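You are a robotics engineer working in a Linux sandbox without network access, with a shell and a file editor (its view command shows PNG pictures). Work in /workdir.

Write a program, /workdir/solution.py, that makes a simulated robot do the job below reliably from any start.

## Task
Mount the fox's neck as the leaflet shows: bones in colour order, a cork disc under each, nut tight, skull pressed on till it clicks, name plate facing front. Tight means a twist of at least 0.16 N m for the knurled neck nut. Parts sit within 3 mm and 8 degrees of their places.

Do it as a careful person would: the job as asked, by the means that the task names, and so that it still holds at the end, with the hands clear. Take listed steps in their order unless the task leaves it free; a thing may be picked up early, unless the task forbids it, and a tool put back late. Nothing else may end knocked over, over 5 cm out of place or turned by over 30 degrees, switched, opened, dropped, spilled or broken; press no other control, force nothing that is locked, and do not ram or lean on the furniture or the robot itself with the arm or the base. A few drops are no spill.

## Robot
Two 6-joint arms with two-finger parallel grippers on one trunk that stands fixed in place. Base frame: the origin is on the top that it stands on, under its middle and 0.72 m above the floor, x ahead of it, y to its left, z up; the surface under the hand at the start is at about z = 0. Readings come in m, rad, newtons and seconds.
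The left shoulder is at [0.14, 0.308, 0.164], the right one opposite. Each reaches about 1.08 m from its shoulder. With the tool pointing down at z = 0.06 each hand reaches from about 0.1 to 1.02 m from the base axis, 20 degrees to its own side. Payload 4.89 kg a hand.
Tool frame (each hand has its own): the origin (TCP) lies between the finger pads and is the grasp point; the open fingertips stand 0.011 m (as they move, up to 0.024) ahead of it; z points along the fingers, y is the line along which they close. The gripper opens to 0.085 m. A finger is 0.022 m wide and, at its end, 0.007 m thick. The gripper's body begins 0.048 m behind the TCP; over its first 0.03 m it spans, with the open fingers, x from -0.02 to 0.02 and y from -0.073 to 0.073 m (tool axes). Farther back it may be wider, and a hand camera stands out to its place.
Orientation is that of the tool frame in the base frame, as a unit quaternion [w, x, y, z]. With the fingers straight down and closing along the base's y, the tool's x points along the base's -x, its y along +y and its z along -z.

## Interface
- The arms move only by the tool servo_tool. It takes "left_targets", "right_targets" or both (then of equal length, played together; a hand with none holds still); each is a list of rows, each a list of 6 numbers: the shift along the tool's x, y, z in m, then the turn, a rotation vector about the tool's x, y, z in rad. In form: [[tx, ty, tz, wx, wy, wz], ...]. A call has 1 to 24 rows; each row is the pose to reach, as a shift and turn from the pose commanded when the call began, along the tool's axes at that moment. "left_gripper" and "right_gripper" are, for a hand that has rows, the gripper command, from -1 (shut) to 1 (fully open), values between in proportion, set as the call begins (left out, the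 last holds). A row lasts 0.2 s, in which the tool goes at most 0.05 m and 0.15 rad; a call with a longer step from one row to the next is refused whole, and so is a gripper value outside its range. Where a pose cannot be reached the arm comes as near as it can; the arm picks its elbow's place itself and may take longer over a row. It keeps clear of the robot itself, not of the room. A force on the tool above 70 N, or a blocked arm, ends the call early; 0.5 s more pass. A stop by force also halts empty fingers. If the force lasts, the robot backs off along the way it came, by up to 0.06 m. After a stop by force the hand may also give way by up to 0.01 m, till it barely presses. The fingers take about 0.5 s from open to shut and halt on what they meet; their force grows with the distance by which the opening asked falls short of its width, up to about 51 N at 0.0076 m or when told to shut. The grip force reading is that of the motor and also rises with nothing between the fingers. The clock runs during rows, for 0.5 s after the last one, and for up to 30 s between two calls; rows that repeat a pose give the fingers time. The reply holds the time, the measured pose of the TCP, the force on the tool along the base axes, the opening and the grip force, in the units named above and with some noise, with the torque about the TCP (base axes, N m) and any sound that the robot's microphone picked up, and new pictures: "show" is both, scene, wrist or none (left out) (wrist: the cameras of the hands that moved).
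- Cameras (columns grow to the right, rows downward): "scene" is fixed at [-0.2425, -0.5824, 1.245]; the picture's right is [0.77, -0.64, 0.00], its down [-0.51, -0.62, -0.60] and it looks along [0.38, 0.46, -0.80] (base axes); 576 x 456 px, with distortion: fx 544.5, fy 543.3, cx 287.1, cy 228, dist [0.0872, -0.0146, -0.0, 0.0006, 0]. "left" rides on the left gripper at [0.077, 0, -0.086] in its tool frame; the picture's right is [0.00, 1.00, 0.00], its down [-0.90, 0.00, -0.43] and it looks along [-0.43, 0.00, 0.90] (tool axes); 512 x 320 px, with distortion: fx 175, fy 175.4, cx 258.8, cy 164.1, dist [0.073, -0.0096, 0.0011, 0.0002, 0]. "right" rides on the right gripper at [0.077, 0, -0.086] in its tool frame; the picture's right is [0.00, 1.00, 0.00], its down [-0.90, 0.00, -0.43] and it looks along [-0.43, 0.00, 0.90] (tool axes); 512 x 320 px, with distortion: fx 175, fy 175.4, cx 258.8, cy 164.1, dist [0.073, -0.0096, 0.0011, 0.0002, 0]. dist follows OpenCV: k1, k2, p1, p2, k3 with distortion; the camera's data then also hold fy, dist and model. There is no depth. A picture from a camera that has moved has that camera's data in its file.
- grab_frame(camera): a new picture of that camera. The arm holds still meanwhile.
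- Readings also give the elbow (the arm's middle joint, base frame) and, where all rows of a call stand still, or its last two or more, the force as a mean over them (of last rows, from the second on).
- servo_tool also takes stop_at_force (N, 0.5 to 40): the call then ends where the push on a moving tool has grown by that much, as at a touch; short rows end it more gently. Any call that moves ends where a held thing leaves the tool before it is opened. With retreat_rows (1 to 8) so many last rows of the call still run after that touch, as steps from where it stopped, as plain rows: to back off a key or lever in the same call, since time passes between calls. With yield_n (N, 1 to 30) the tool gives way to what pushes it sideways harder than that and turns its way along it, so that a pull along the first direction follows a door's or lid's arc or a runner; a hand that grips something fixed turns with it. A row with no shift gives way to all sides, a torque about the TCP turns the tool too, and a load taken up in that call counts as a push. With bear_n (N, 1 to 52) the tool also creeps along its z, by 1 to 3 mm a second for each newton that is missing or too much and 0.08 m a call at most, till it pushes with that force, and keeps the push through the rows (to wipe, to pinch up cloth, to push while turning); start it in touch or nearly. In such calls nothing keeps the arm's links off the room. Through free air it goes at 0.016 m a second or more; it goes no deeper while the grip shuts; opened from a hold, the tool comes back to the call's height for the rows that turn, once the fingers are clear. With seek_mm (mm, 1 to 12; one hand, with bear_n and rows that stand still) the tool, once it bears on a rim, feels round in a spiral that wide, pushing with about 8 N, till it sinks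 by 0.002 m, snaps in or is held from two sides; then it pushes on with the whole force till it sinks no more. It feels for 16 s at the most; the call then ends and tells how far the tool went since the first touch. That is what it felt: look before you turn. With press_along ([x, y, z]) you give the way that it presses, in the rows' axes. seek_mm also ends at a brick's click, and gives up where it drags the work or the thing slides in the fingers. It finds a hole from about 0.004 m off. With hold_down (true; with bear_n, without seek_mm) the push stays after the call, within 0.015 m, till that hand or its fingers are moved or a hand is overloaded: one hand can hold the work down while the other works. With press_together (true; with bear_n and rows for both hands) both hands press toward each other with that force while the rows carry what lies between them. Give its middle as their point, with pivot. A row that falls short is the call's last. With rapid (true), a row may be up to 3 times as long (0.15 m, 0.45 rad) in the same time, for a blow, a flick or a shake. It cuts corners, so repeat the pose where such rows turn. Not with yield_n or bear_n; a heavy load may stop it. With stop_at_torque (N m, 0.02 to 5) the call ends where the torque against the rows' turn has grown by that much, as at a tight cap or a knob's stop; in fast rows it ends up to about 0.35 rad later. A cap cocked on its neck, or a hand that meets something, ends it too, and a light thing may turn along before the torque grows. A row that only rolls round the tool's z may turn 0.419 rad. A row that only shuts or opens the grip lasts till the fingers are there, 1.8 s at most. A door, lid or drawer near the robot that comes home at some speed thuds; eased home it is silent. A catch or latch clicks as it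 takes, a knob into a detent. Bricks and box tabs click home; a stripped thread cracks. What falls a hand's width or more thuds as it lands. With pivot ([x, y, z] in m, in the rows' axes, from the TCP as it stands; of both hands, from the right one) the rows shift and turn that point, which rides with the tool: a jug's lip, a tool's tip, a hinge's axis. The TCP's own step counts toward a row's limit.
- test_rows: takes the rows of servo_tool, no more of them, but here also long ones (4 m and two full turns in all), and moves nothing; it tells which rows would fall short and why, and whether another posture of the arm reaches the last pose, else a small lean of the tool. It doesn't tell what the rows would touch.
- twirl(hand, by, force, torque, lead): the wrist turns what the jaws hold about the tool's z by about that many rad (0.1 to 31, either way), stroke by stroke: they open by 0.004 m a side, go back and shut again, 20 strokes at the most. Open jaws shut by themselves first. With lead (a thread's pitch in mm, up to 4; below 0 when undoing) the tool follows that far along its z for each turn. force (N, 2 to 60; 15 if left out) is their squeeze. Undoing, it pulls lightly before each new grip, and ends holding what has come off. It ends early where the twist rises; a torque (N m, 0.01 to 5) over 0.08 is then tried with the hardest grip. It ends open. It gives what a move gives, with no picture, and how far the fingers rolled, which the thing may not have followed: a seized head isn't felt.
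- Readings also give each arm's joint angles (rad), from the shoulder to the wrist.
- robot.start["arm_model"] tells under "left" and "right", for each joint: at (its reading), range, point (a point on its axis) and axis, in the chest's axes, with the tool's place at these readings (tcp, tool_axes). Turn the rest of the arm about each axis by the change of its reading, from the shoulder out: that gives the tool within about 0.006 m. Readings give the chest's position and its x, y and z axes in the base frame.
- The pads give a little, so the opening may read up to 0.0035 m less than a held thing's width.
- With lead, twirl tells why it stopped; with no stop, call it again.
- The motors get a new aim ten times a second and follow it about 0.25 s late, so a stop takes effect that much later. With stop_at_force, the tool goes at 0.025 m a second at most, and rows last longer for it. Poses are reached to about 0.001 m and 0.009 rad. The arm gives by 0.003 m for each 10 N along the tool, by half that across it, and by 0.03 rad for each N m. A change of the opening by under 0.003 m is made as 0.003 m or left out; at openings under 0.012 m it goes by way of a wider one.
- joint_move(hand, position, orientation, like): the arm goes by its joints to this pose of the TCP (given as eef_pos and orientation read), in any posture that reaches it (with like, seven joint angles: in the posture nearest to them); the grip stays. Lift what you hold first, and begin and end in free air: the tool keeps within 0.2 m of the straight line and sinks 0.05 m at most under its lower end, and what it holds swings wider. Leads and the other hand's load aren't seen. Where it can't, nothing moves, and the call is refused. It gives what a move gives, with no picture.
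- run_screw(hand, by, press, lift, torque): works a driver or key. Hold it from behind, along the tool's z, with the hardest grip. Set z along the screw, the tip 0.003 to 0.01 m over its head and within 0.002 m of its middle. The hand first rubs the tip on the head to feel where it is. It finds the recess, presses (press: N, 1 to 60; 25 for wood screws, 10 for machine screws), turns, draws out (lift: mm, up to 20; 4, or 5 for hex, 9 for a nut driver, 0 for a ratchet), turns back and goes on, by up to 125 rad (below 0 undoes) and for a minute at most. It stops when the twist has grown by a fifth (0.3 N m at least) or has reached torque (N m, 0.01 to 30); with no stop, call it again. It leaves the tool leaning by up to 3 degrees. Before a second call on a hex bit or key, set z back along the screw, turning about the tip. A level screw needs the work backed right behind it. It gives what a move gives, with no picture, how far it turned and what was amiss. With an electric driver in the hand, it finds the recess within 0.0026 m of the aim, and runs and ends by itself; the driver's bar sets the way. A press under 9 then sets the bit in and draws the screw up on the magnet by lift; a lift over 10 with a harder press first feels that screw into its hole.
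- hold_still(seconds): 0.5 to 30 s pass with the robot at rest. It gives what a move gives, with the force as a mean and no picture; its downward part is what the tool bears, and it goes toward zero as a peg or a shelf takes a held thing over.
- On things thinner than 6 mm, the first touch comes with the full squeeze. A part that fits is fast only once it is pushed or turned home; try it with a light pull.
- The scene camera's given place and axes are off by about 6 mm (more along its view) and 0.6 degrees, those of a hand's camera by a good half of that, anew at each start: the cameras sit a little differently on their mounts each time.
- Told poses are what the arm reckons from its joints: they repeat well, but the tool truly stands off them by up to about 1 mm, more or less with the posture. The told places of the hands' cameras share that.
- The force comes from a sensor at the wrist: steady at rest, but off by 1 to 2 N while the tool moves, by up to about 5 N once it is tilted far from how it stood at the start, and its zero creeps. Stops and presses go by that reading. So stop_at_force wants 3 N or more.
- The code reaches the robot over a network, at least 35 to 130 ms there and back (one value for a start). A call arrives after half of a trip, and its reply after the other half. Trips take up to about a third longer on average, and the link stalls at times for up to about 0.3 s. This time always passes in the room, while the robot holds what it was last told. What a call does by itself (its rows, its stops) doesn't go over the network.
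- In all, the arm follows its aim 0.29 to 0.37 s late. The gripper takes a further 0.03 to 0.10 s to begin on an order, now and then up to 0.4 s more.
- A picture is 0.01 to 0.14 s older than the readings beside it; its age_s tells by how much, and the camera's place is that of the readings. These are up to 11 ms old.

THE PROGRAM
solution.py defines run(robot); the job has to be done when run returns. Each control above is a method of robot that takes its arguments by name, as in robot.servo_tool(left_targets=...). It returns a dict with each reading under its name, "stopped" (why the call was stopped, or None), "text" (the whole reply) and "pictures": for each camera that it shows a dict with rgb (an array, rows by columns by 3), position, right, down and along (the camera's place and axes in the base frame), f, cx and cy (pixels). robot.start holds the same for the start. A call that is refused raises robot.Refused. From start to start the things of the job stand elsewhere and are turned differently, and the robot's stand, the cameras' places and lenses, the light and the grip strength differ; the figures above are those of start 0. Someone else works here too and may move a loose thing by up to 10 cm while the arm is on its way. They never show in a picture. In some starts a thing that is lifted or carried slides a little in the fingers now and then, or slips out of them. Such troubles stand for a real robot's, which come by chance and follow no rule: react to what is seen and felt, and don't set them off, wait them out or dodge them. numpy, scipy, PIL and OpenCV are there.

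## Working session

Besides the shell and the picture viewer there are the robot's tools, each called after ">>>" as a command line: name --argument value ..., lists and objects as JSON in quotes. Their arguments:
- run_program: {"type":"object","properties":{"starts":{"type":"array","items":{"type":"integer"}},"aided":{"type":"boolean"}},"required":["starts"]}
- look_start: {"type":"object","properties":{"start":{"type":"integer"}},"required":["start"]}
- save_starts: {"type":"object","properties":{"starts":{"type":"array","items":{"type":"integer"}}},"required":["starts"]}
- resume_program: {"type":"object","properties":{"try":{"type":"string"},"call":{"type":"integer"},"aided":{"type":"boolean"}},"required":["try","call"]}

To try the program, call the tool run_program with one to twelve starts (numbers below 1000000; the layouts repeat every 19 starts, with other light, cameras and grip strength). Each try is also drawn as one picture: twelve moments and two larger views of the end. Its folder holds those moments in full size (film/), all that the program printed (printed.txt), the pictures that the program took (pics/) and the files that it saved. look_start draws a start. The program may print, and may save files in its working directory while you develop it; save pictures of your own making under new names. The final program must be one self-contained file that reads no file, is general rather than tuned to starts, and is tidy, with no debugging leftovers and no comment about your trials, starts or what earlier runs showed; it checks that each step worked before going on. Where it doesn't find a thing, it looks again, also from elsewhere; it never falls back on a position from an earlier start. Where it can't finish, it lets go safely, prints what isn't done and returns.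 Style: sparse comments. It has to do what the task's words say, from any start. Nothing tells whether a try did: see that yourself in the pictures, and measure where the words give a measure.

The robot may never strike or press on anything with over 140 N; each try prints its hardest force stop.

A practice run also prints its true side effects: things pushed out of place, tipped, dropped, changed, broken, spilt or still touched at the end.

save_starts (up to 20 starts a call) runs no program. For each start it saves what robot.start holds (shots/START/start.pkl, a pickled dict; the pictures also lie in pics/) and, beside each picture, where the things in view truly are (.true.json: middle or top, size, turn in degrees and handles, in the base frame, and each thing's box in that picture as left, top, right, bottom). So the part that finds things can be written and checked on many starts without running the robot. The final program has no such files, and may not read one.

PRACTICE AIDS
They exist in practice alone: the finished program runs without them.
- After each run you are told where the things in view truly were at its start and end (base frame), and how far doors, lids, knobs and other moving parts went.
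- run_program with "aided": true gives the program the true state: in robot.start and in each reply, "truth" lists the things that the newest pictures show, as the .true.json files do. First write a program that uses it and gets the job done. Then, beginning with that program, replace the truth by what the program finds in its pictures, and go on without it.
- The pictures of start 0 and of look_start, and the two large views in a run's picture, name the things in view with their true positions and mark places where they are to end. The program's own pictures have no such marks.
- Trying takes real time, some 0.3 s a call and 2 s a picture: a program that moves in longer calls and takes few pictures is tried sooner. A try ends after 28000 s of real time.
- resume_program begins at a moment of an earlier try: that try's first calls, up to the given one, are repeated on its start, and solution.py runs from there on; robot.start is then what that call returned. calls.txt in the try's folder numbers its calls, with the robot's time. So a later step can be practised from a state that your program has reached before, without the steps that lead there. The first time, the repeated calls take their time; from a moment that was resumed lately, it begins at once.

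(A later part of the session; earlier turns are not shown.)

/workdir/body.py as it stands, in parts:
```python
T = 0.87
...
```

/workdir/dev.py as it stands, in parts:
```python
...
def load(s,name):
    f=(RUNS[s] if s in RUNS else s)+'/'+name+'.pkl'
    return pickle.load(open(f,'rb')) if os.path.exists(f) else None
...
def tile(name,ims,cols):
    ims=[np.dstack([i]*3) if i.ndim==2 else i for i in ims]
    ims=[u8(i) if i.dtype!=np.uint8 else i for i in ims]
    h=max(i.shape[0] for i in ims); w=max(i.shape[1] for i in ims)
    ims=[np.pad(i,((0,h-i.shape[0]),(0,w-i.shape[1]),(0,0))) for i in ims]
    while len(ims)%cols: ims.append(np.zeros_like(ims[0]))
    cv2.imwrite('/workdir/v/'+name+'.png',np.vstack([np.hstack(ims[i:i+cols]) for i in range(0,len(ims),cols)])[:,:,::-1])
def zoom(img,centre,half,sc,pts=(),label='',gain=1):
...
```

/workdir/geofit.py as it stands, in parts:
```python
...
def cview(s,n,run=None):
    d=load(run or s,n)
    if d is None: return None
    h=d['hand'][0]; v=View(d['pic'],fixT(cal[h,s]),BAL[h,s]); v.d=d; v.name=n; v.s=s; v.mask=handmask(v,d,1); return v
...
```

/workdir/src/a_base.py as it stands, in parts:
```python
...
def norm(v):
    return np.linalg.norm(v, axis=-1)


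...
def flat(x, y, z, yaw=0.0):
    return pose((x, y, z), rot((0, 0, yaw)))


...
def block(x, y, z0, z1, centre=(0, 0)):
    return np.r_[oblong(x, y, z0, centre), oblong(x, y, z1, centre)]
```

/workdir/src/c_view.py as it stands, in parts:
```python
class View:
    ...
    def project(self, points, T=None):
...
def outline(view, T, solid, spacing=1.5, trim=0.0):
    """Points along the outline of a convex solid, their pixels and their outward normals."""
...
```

View /workdir/v/a.png

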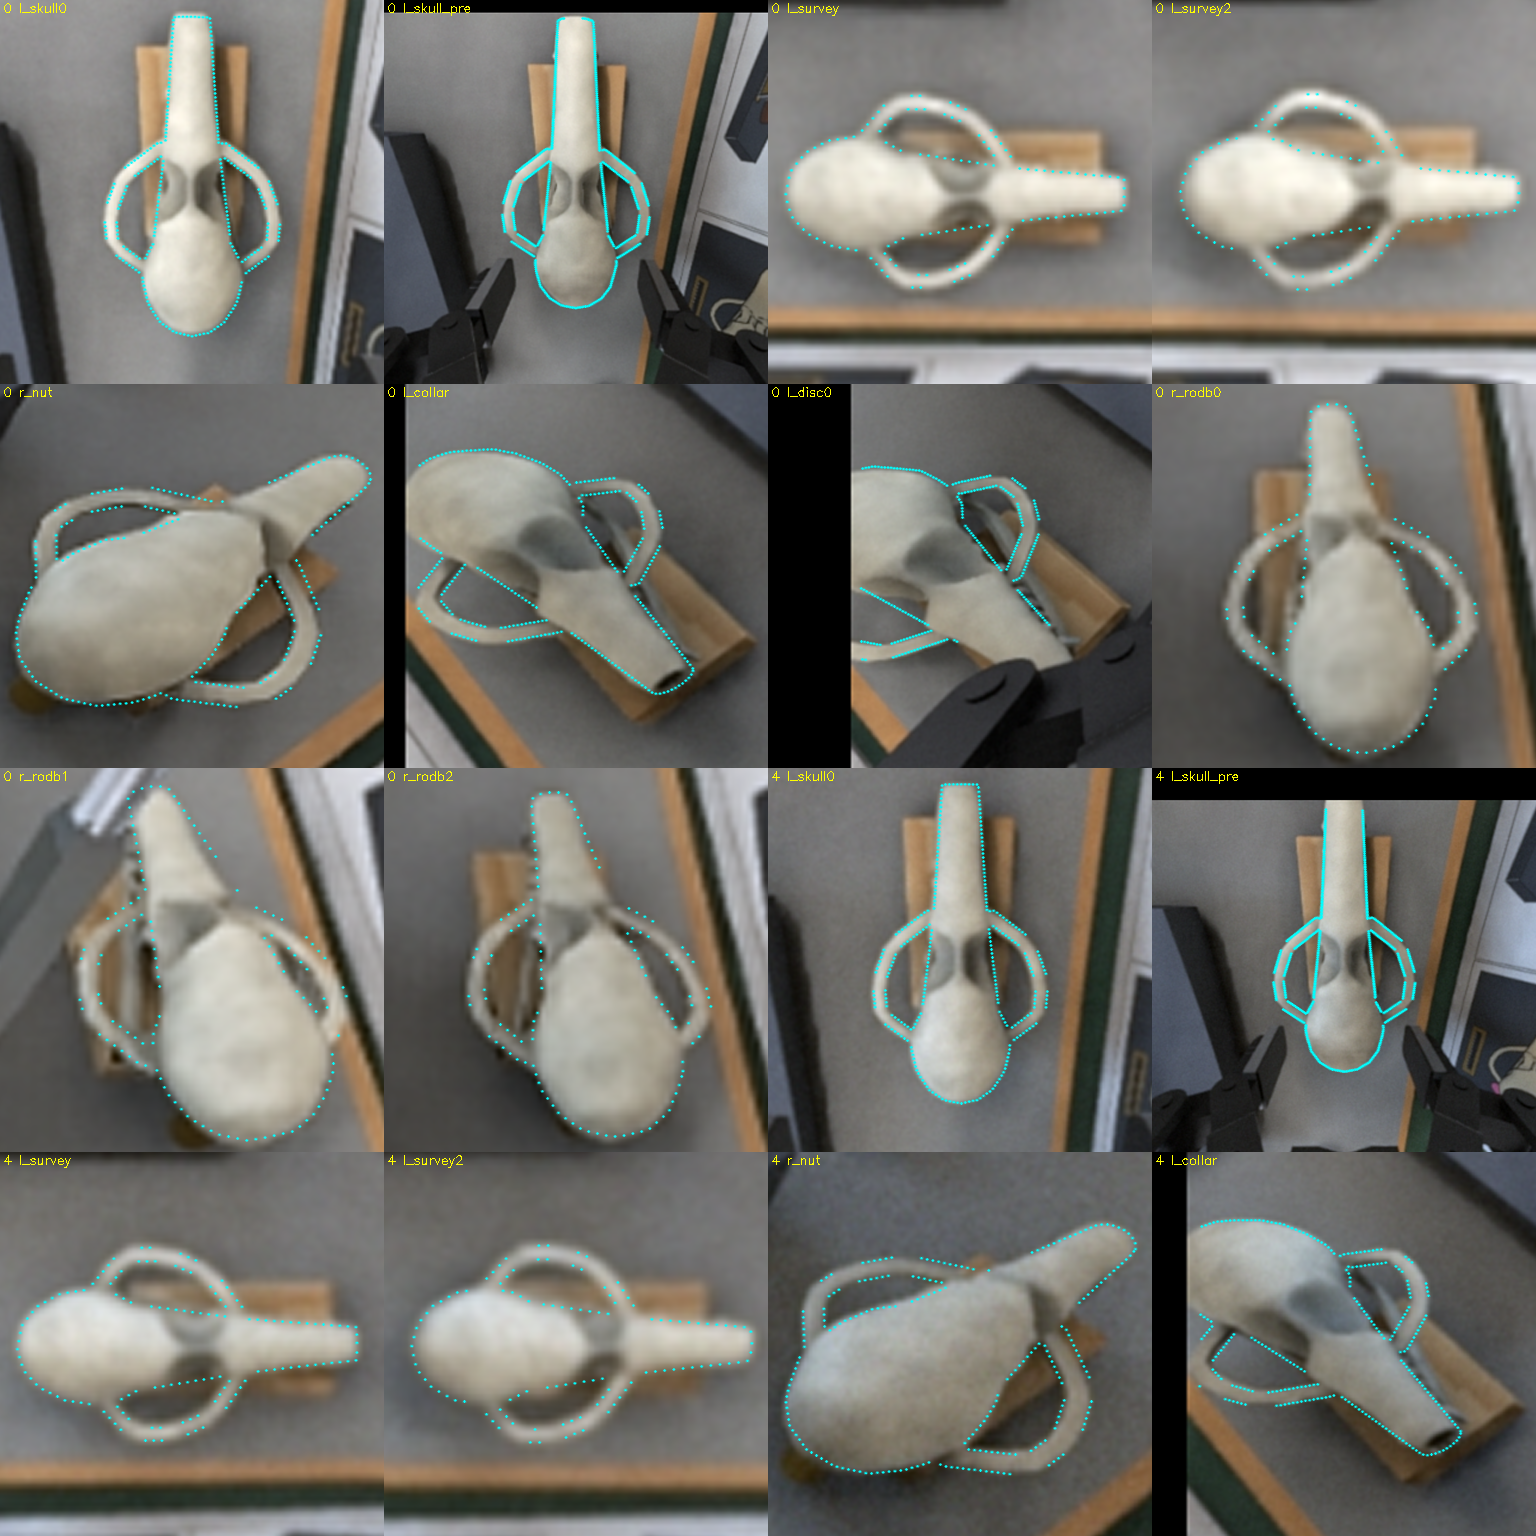

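View /workdir/v/b.png

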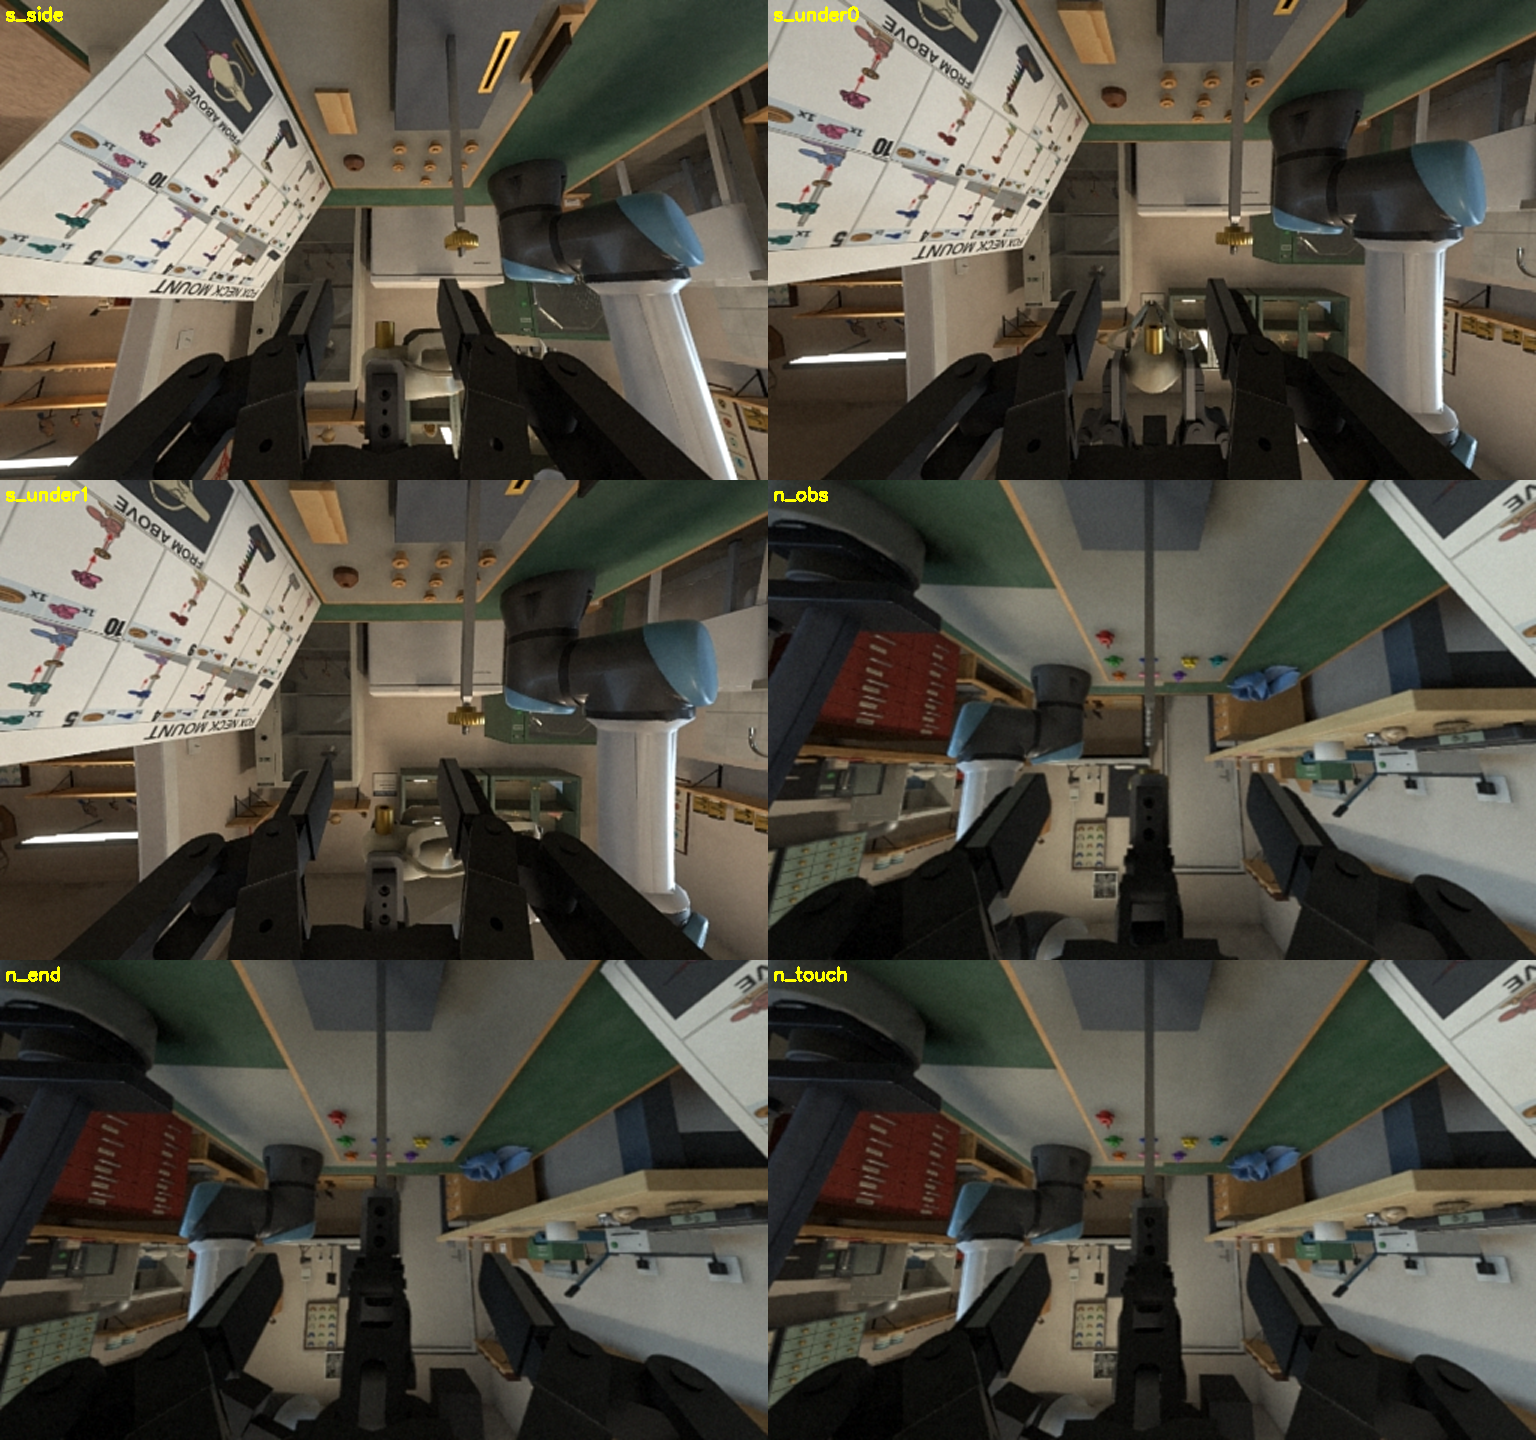

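```bash
cd /workdir && df -h . | tail -1; du -sh runs; ls runs/012_start0/pics | head -8; cat runs/012_start0/pics/$(ls runs/012_start0/pics | grep json | sed -n 8p) | head -c 700; echo; head -c 900 runs/012_start0/calls.txt; echo; grep -i -E "twirl|rolled|seek|sank" runs/008_start8/printed.txt | cut -c1-420 | head -12; grep -E "snap|left the" runs/012_start*/printed.txt | cut -c1-300 | head -8; python3 -c "
import pickle; d=pickle.load(open('runs/012_start0/l_rod0.pkl','rb')); print(d['last']['text']); print(d['last'].keys()); print({k:v for k,v in d['pic'].items() if k!='rgb'})"
```

```text
/dev/vda        252G  2.0G   80G   3% /
468M	runs
000_left.json
000_left.png
000_right.json
000_right.png
000_scene.json
000_scene.png
006_right.json
006_right.png
{"position": [0.2373, 0.4001, 0.1976], "right": [-0.2972, 0.9548, 0.0011], "down": [0.869, 0.271, -0.4141], "along": [-0.3956, -0.1221, -0.9103], "f": 175.0, "cx": 258.8, "cy": 164.1, "fy": 175.4, "dist": [0.073, -0.0096, 0.0011, 0.0002, 0], "model": "radial", "age_s": 0.031}
1 1.3 s servo_tool
2 2.3 s servo_tool
3 5.0 s servo_tool
4 6.6 s servo_tool
5 6.7 s grab_frame
6 9.3 s servo_tool
7 9.4 s grab_frame
8 11.6 s servo_tool
9 11.7 s grab_frame
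10 12.7 s servo_tool
11 15.8 s servo_tool
12 18.9 s servo_tool
13 19.0 s grab_frame
14 20.6 s servo_tool
15 20.7 s grab_frame
16 22.7 s servo_tool
17 22.8 s grab_frame
18 25.6 s servo_tool
19 25.7 s grab_frame
20 27.1 s servo_tool
21 29.4 s servo_tool
22 31.4 s servo_tool
23 31.5 s grab_frame
24 33.5 s servo_tool
25 35.8 s servo_tool
26 37.5 s servo_tool
27 38.9 s servo_tool
28 40.4 s servo_tool
29 41.8 s servo_tool
30 43.5 s servo_tool
31 44.5 s servo_tool
32 44.6 s grab_frame
33 46.6 s servo_tool
34 49.3 s servo_tool
35 50.9 s servo_tool
36 51.0 s grab_frame
37 52.0 s servo_tool
38 53.5 s servo_tool
39 53.5 s grab_frame
40 55.4 s servo_tool
41 55.4 s grab_frame
42 57.4 s servo_tool
43 60.4 s servo_tool
44 64.1 s ser
  52.2 r twirl yaw 0.01 [0.3001 0.0796 0.2507] e [0. 0. 0.] [0. 0. 0.] F [0.7, 0.6, 0.1] T [-0.08, 0.1, 0.0] w 0.0389 0.1 ['fingers rolled: 6.283', 'strokes: 4']
  80.9 r twirl yaw 0.01 [0.3    0.0794 0.2495] e [0. 0. 0.] [0. 0. 0.] F [-0.3, 0.4, -0.3] T [-0.07, -0.04, -0.02] w 0.0389 0.1 ['fingers rolled: 6.283', 'strokes: 4']
 110.1 r twirl yaw 0.01 [0.3003 0.0796 0.2484] e [0. 0. 0.] [0. 0. 0.] F [0.0, 0.4, -0.5] T [-0.07, 0.0, -0.01] w 0.0389 0.0 ['fingers rolled: 6.283', 'strokes: 4']
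 141.3 r twirl yaw 0.02 [0.3    0.0797 0.2469] e [0. 0. 0.] [0. 0. 0.] F [0.1, -0.1, 0.2] T [-0.03, 0.03, -0.02] w 0.0384 0.0 ['fingers rolled: 6.283', 'strokes: 4']
runs/012_start0/printed.txt: 211.8 l rel [0.3008 0.0822 0.2719] [-1.5737  0.0113] F [-3.2  6.3 32.6] w 0.042 51.3 heard: snap
runs/012_start14/printed.txt: 217.7 l rel [0.2999 0.0818 0.2723] [-1.5779 -0.0028] F [-4.   2.7 25.5] w 0.042 47.6 heard: snap
runs/012_start2/printed.txt: 208.2 l STOP None [0.4293 0.1414 0.1786] [-1.5694 -0.    ] F [-0.7 -0.7 -0.6] w 0.0 35.1 stopped in row 5 (left hand): the held thing left the tool; the commanded pose is now the measured one
runs/012_start4/printed.txt: 207.8 l rel [0.2998 0.0825 0.2706] [-1.568   0.0085] F [-3.3  5.7 23.8] w 0.042 53.7 heard: snap
runs/012_start6/printed.txt: 218.0 l rel [0.2996 0.0824 0.2715] [-1.5722  0.0071] F [-7.3  7.8 38.4] w 0.0421 49.8 heard: snap
runs/012_start7/printed.txt: 200.5 l STOP None [0.4296 0.1421 0.1637] [-1.5694 -0.0014] F [0.4 0.6 0.2] w 0.0 0.0 stopped in row 4 (left hand): the held thing left the tool; the commanded pose is now the measured one
runs/012_start9/printed.txt: 220.3 l rel [0.3002 0.0819 0.2719] [-1.5722  0.0028] F [-3.3  6.8 33.2] w 0.042 43.9 heard: snap
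time_s: 53.5
left_eef_pos: [0.2876, 0.1695, 0.1955]
left_orientation: [-0.37, -0.433, 0.797, -0.2]
left_contact_force: [1.9, 1.2, 0.2]
left_mean force: [1.0, 1.48, 0.17]
left_wrist_torque: [-0.15, 0.14, -0.15]
left_gripper_width: 0.0853
left_grip_force: 0.0
left_joint angles: [-0.119, -0.295, 0.0, 2.281, 1.337, 0.944, 0.658]
left_elbow: [-0.0619, 0.398, 0.5709]
right_eef_pos: [0.438, -0.2401, 0.2743]
right_orientation: [-0.149, 0.001, 0.989, 0.0]
right_contact_force: [1.4, -0.5, 1.6]
right_mean force: [1.39, -0.56, 1.71]
right_wrist_torque: [0.08, 0.12, -0.04]
right_gripper_width: 0.0853
right_grip_force: 0.0
right_joint angles: [0.099, -0.045, 0.0, 1.754, 1.412, 1.541, 0.098]
right_elbow: [0.0399, -0.415, 0.5891]
left joints allow a turn about the tool's z of: [3.665, -2.269]
chest position: [-0.0001, 0.0, 0.164]
chest axes: [[1.0, 0.0, 0.0], [0.0, 1.0, 0.0], [0.0, 0.0, 1.0]]
dict_keys(['stopped', 'text', 'time_s', 'left_eef_pos', 'left_orientation', 'left_contact_force', 'left_mean force', 'left_wrist_torque', 'left_gripper_width', 'left_grip_force', 'left_joint angles', 'left_elbow', 'right_eef_pos', 'right_orientation', 'right_contact_force', 'right_mean force', 'right_wrist_torque', 'right_gripper_width', 'right_grip_force', 'right_joint angles', 'right_elbow', "left joints allow a turn about the tool's z of", 'chest position', 'chest axes', 'truth'])
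{'position': array([0.2965, 0.1838, 0.3099]), 'right': array([-0.838 ,  0.5457,  0.0018]), 'down': array([ 0.4966,  0.7639, -0.4122]), 'along': array([-0.2263, -0.3445, -0.9111]), 'f': 175.0, 'cx': 258.8, 'cy': 164.1, 'fy': 175.4, 'dist': array([ 0.073 , -0.0096,  0.0011,  0.0002,  0.    ]), 'model': 'radial', 'age_s': 0.052}
```

```bash
cd /workdir && cat > t.py <<'E'
from geofit import *
ims=[]
for s,n in [(0,'l_plate0'),(0,'l_plate1'),(0,'l_plate2'),(0,'l_slot0'),(0,'l_plate_over'),(0,'l_plate_out'),(9,'l_plate0'),(14,'l_plate1'),(0,'l_survey'),(9,'l_survey2'),(0,'r_survey'),(0,'l_disc1')]:
    v=cview(s,n); T=flat(.192,.11,.009); c=v.project([.21,.11,.03]); h=int(np.clip(175*.065/norm(v.T[:3,3]-[.2,.11,.03]),30,100))
    ims.append(zoom(v.rgb,c,h,192/h,[outline(v,T,block(.0025,.028,.005,.034),3)[1],outline(v,T,block(.01,.035,0,.014),3)[1]],f'{s} {n}',1.5))
tile('a',ims,4)
E
python3 t.py
```

```text
(no output)
```

View /workdir/v/a.png

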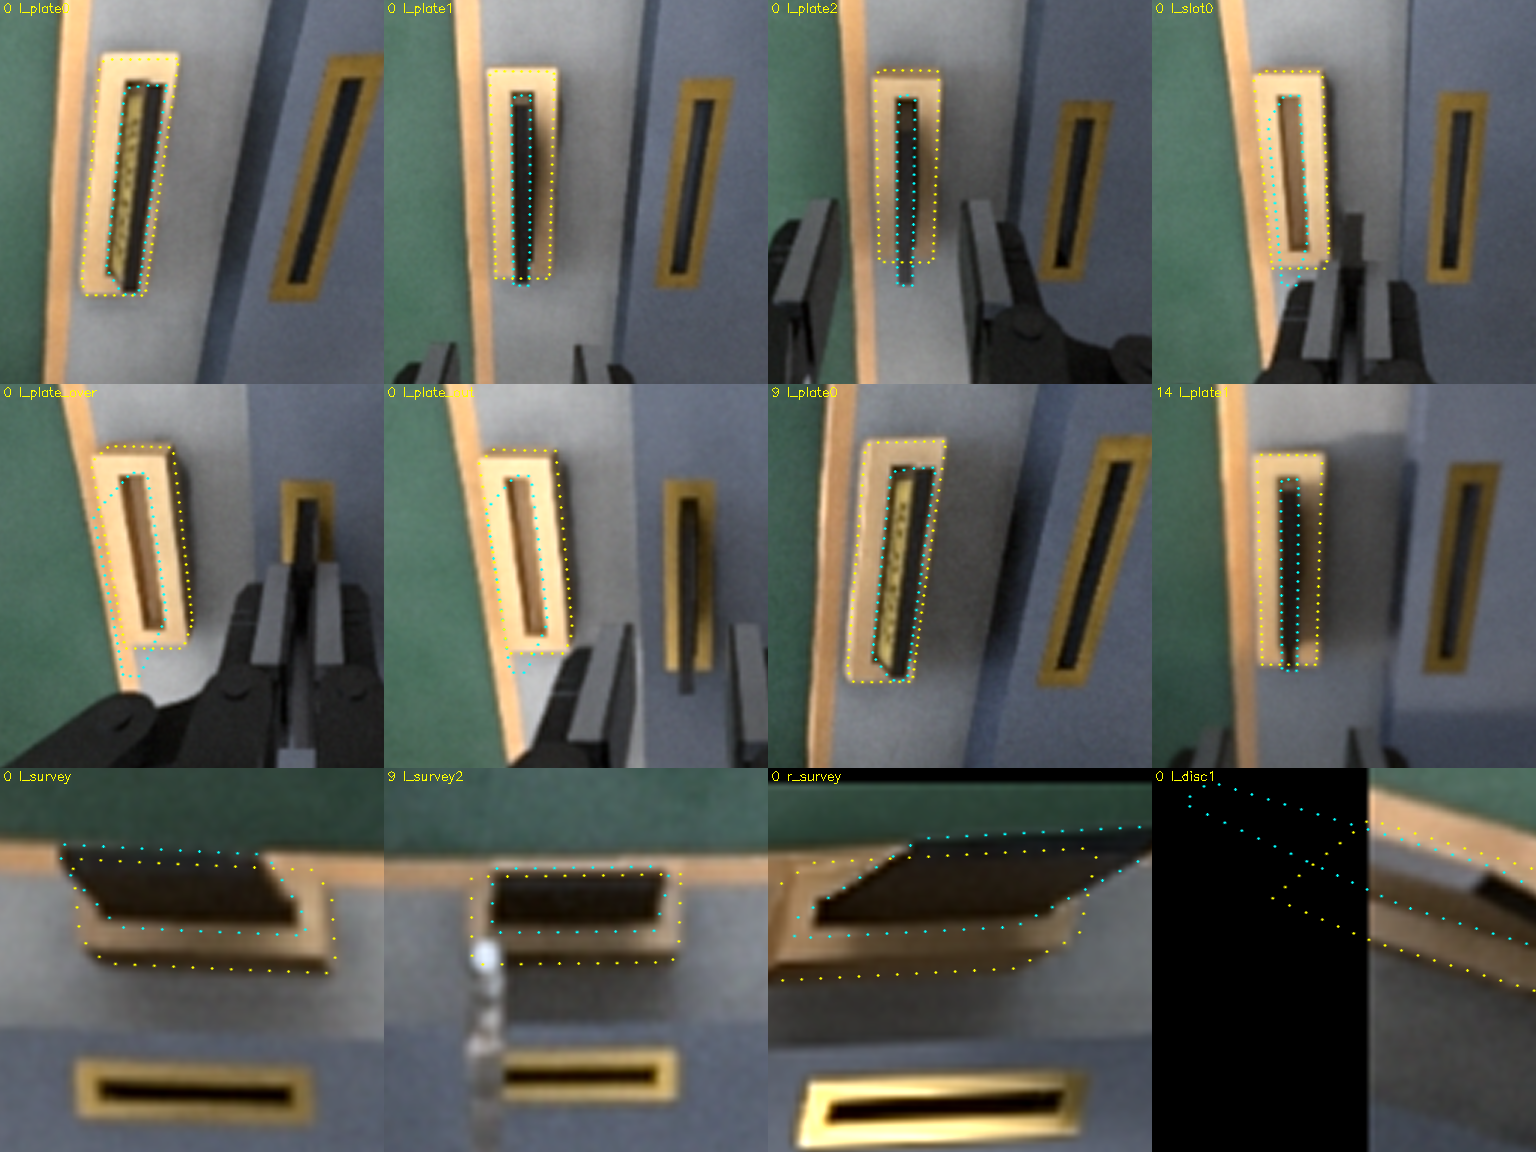

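```bash
cd /workdir && ls && ls src && cat src/a_base.py src/c_view.py dev.py
```

```text
body.py
crop.py
dev.py
fing.py
geo.py
geofit.py
kin.py
lib0.py
lib1.py
lib2.py
lib3.py
pics
refcal.pkl
refcal.py
refcal2.pkl
runs
shots
show.py
skullfit.py
solution.py
src
start0
t.py
t2.py
v
a_base.py
c_view.py
"""Mounts the fox's neck: collar, name plate, eight discs and bones, nut, skull."""
import itertools

import cv2
import numpy as np

MM = 0.001
UP = np.array([0.0, 0.0, 1.0])


class Trouble(Exception):
    """A step did not work out; it may be tried again."""


def rot(v):
    return cv2.Rodrigues(np.array(v, float))[0]


def rotvec(R):
    v = np.array([R[2, 1] - R[1, 2], R[0, 2] - R[2, 0], R[1, 0] - R[0, 1]]) / 2
    if np.trace(R) < -0.9:
        return cv2.Rodrigues(np.ascontiguousarray(R))[0].ravel()
    return v / np.sinc(np.arctan2(norm(v), (np.trace(R) - 1) / 2) / np.pi)


def norm(v):
    return np.linalg.norm(v, axis=-1)


def wrap(a):
    return (a + np.pi) % (2 * np.pi) - np.pi


def pose(p=(0, 0, 0), R=np.eye(3)):
    T = np.eye(4)
    T[:3, :3], T[:3, 3] = R, p
    return T


def flat(x, y, z, yaw=0.0):
    return pose((x, y, z), rot((0, 0, yaw)))


def inv(T):
    return pose(-T[:3, :3].T @ T[:3, 3], T[:3, :3].T)


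def put(T, points):
    return np.asarray(points, float) @ T[:3, :3].T + T[:3, 3]


def nudged(T, d):
    """T shifted by d[:3] and turned about its own origin by d[3:], both in the outer axes."""
    return pose(T[:3, 3] + d[:3], rot(d[3:]) @ T[:3, :3])


def yaw_of(T):
    return np.arctan2(T[1, 0], T[0, 0])


def lean_of(T):
    return np.arccos(np.clip(T[2, 2], -1, 1))


def ring(radius, z, count=32):
    a = np.arange(count) * 2 * np.pi / count
    return np.c_[radius * np.cos(a), radius * np.sin(a), np.full(count, z)]


def oblong(x, y, z, centre=(0, 0)):
    return np.array([[x, y, z], [-x, y, z], [-x, -y, z], [x, -y, z]]) + [*centre, 0]


def block(x, y, z0, z1, centre=(0, 0)):
    return np.r_[oblong(x, y, z0, centre), oblong(x, y, z1, centre)]


class View:
    """One picture of a hand camera, with the camera's pose and a white-balanced image."""

    def __init__(self, picture, fix=np.eye(4), balance=np.ones(3)):
        u, _, v = np.linalg.svd(np.array([picture['right'], picture['down'], picture['along']], float).T)
        self.told = pose(picture['position'], u @ v)
        self.T = self.told @ fix
        self.f = np.array([picture['f'], picture.get('fy', picture['f'])])
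        self.c = np.array([picture['cx'], picture['cy']])
        self.dist = np.array(picture.get('dist', np.zeros(5)), float)
        self.rgb = (np.asarray(picture['rgb'], np.float32) / 255 * balance).astype(np.float32)
        self.grey = self.rgb.mean(2)

    def project(self, points, T=None):
        q = put(inv(self.T if T is None else T), points)
        depth = np.maximum(q[..., 2], 1e-3)
        x, y = q[..., 0] / depth, q[..., 1] / depth
        k1, k2, p1, p2, k3 = self.dist
        r2 = np.minimum(x * x + y * y, 4.0)
        g = 1 + r2 * (k1 + r2 * (k2 + r2 * k3))
        return np.stack([x * g + 2 * p1 * x * y + p2 * (r2 + 2 * x * x),
                         y * g + p1 * (r2 + 2 * y * y) + 2 * p2 * x * y], -1) * self.f + self.c

    def inside(self, uv, margin=0):
        h, w = self.grey.shape
        return ((uv >= margin) & (uv <= np.array([w - 1, h - 1]) - margin)).all(-1)


def sample(image, uv, how=cv2.INTER_LINEAR):
    uv = np.asarray(uv, np.float32)
    return cv2.remap(image, uv[..., 0], uv[..., 1], how, borderMode=cv2.BORDER_CONSTANT)


def hull(uv):
    return cv2.convexHull(np.asarray(uv, np.float32), returnPoints=False).ravel()


def within(polygon, uv, margin=0.0):
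    """Which points lie in a convex polygon (in the order that hull gives), grown by margin."""
    d = np.roll(polygon, -1, 0) - polygon
    n = np.c_[d[:, 1], -d[:, 0]] / np.maximum(norm(d), 1e-9)[:, None]
    return (uv @ n.T - (polygon * n).sum(1) < margin).all(1)


def outline(view, T, solid, spacing=1.5, trim=0.0):
    """Points along the outline of a convex solid, their pixels and their outward normals."""
    uv = view.project(put(T, solid))
    order = hull(uv)
    corners, uv = solid[order], uv[order]
    step = np.roll(uv, -1, 0) - uv
    ends = np.r_[0, np.cumsum(norm(step))]
    s = np.arange(0.5 * spacing, min(ends[-1], 3000), spacing)
    k = np.searchsorted(ends, s, 'right') - 1
    keep = (s - ends[k] >= trim) & (ends[k + 1] - s >= trim)
    s, k = s[keep], k[keep]
    along = np.roll(corners, -1, 0)[k] - corners[k]
    points = corners[k] + along * ((s - ends[k]) / norm(step)[k])[:, None]
    at = view.project(put(T, points))
    d = view.project(put(T, points + along * 0.01)) - at
    return points, at, np.c_[d[:, 1], -d[:, 0]] / np.maximum(norm(d), 1e-9)[:, None]


def seek_edges(image, uv, normal, reach):
    """Along each normal, the offset at which the image falls most steeply, and by how much."""
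    s = np.arange(-reach - 1.5, reach + 1.6, 0.5)
    profile = sample(image, uv[:, None] + normal[:, None] * s[:, None], cv2.INTER_CUBIC)
    fall, s = profile[:, :-3] - profile[:, 3:], s[:-3] + 0.75
    k = 1 + np.argmax((fall * np.exp(-0.5 * (s / reach) ** 2))[:, 1:-1], 1)
    a, b, c = (fall[np.arange(len(k)), k + i] for i in (-1, 0, 1))
    offset = s[k] + 0.5 * np.clip(0.5 * (c - a) / np.maximum(2 * b - a - c, 1e-6), -1, 1)
    return offset, np.maximum(b, 0)


def fit(edges, spread, reaches, start=None):
    """Robust fit of parameters to image edges.

    edges(x) lists (image, pixels, normals, weight, project), where project(x) gives the same
    points' pixels under other parameters. spread is each parameter's prior deviation from zero.
    Returns the parameters and the share of the points that lie on an edge.
    """
    spread = np.array(spread, float)
    x = np.zeros(len(spread)) if start is None else np.array(start, float)
    free = np.flatnonzero(spread)
    share = 0.0
    for reach in reaches:
        J, r, w = [], [], []
        for image, uv, normal, weight, project in edges(x):
            if len(uv) < 3:
                continue
            offset, strength = seek_edges(image, uv, normal, reach)
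            moved = [project(x + 1e-3 * spread * (np.arange(len(x)) == i)) - uv for i in free]
            J.append(np.array([(m * normal).sum(1) / 1e-3 for m in moved]).T)
            r.append(offset)
            w.append(weight * np.minimum(strength / max(np.percentile(strength, 70), 0.02), 1) ** 2)
        if not r:
            return x, 0.0
        J, r, w = np.concatenate(J), np.concatenate(r), np.concatenate(w)
        d = np.zeros(len(free))
        for scale in (reach, reach / 2, reach / 3, reach / 4):
            k = w / (1 + ((r - J @ d) / max(scale, 0.4)) ** 2) ** 2
            d = np.linalg.solve((J.T * k) @ J + np.eye(len(free)), (J.T * k) @ r - x[free] / spread[free])
        x[free] += d * spread[free]
        share = np.mean((np.abs(r - J @ d) < 0.8) & (w > 0.1 * w.max()))
    return x, share

import glob,pickle,os
def source(): return ''.join(open(f).read() for f in sorted(glob.glob('/workdir/src/*.py')))
exec(compile(source(),'src','exec'))
np.set_printoptions(precision=2,suppress=True,linewidth=200)
RUNS={s:f'/workdir/runs/012_start{s}' for s in (0,2,4,6,7,9,14)}; RUNS[8]='/workdir/runs/011_start8'
def load(s,name):
    f=(RUNS[s] if s in RUNS else s)+'/'+name+'.pkl'
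    return pickle.load(open(f,'rb')) if os.path.exists(f) else None
def u8(im): return np.clip(im*255,0,255).astype(np.uint8)
def tile(name,ims,cols):
    ims=[np.dstack([i]*3) if i.ndim==2 else i for i in ims]
    ims=[u8(i) if i.dtype!=np.uint8 else i for i in ims]
    h=max(i.shape[0] for i in ims); w=max(i.shape[1] for i in ims)
    ims=[np.pad(i,((0,h-i.shape[0]),(0,w-i.shape[1]),(0,0))) for i in ims]
    while len(ims)%cols: ims.append(np.zeros_like(ims[0]))
    cv2.imwrite('/workdir/v/'+name+'.png',np.vstack([np.hstack(ims[i:i+cols]) for i in range(0,len(ims),cols)])[:,:,::-1])
def zoom(img,centre,half,sc,pts=(),label='',gain=1):
    hx,hy=(half,half) if np.isscalar(half) else half
    M=np.array([[sc,0,(hx-centre[0])*sc],[0,sc,(hy-centre[1])*sc]],float)
    im=u8(cv2.warpAffine(img,M,(int(2*hx*sc),int(2*hy*sc)),flags=cv2.INTER_CUBIC)*gain)
    if im.ndim==2: im=np.dstack([im]*3)
    im=np.ascontiguousarray(im)
    for k,p in enumerate(pts):
        for q in np.array(p).reshape(-1,2)@M[:,:2].T+M[:,2]:
            if abs(q).max()<1e4: cv2.circle(im,(int(q[0]*16),int(q[1]*16)),12,[(0,255,255),(255,255,0),(255,0,255),(255,255,255)][k%4],-1,cv2.LINE_AA,4)
    cv2.putText(im,label,(3,12),0,0.42,(255,255,0),1)
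    return im
```

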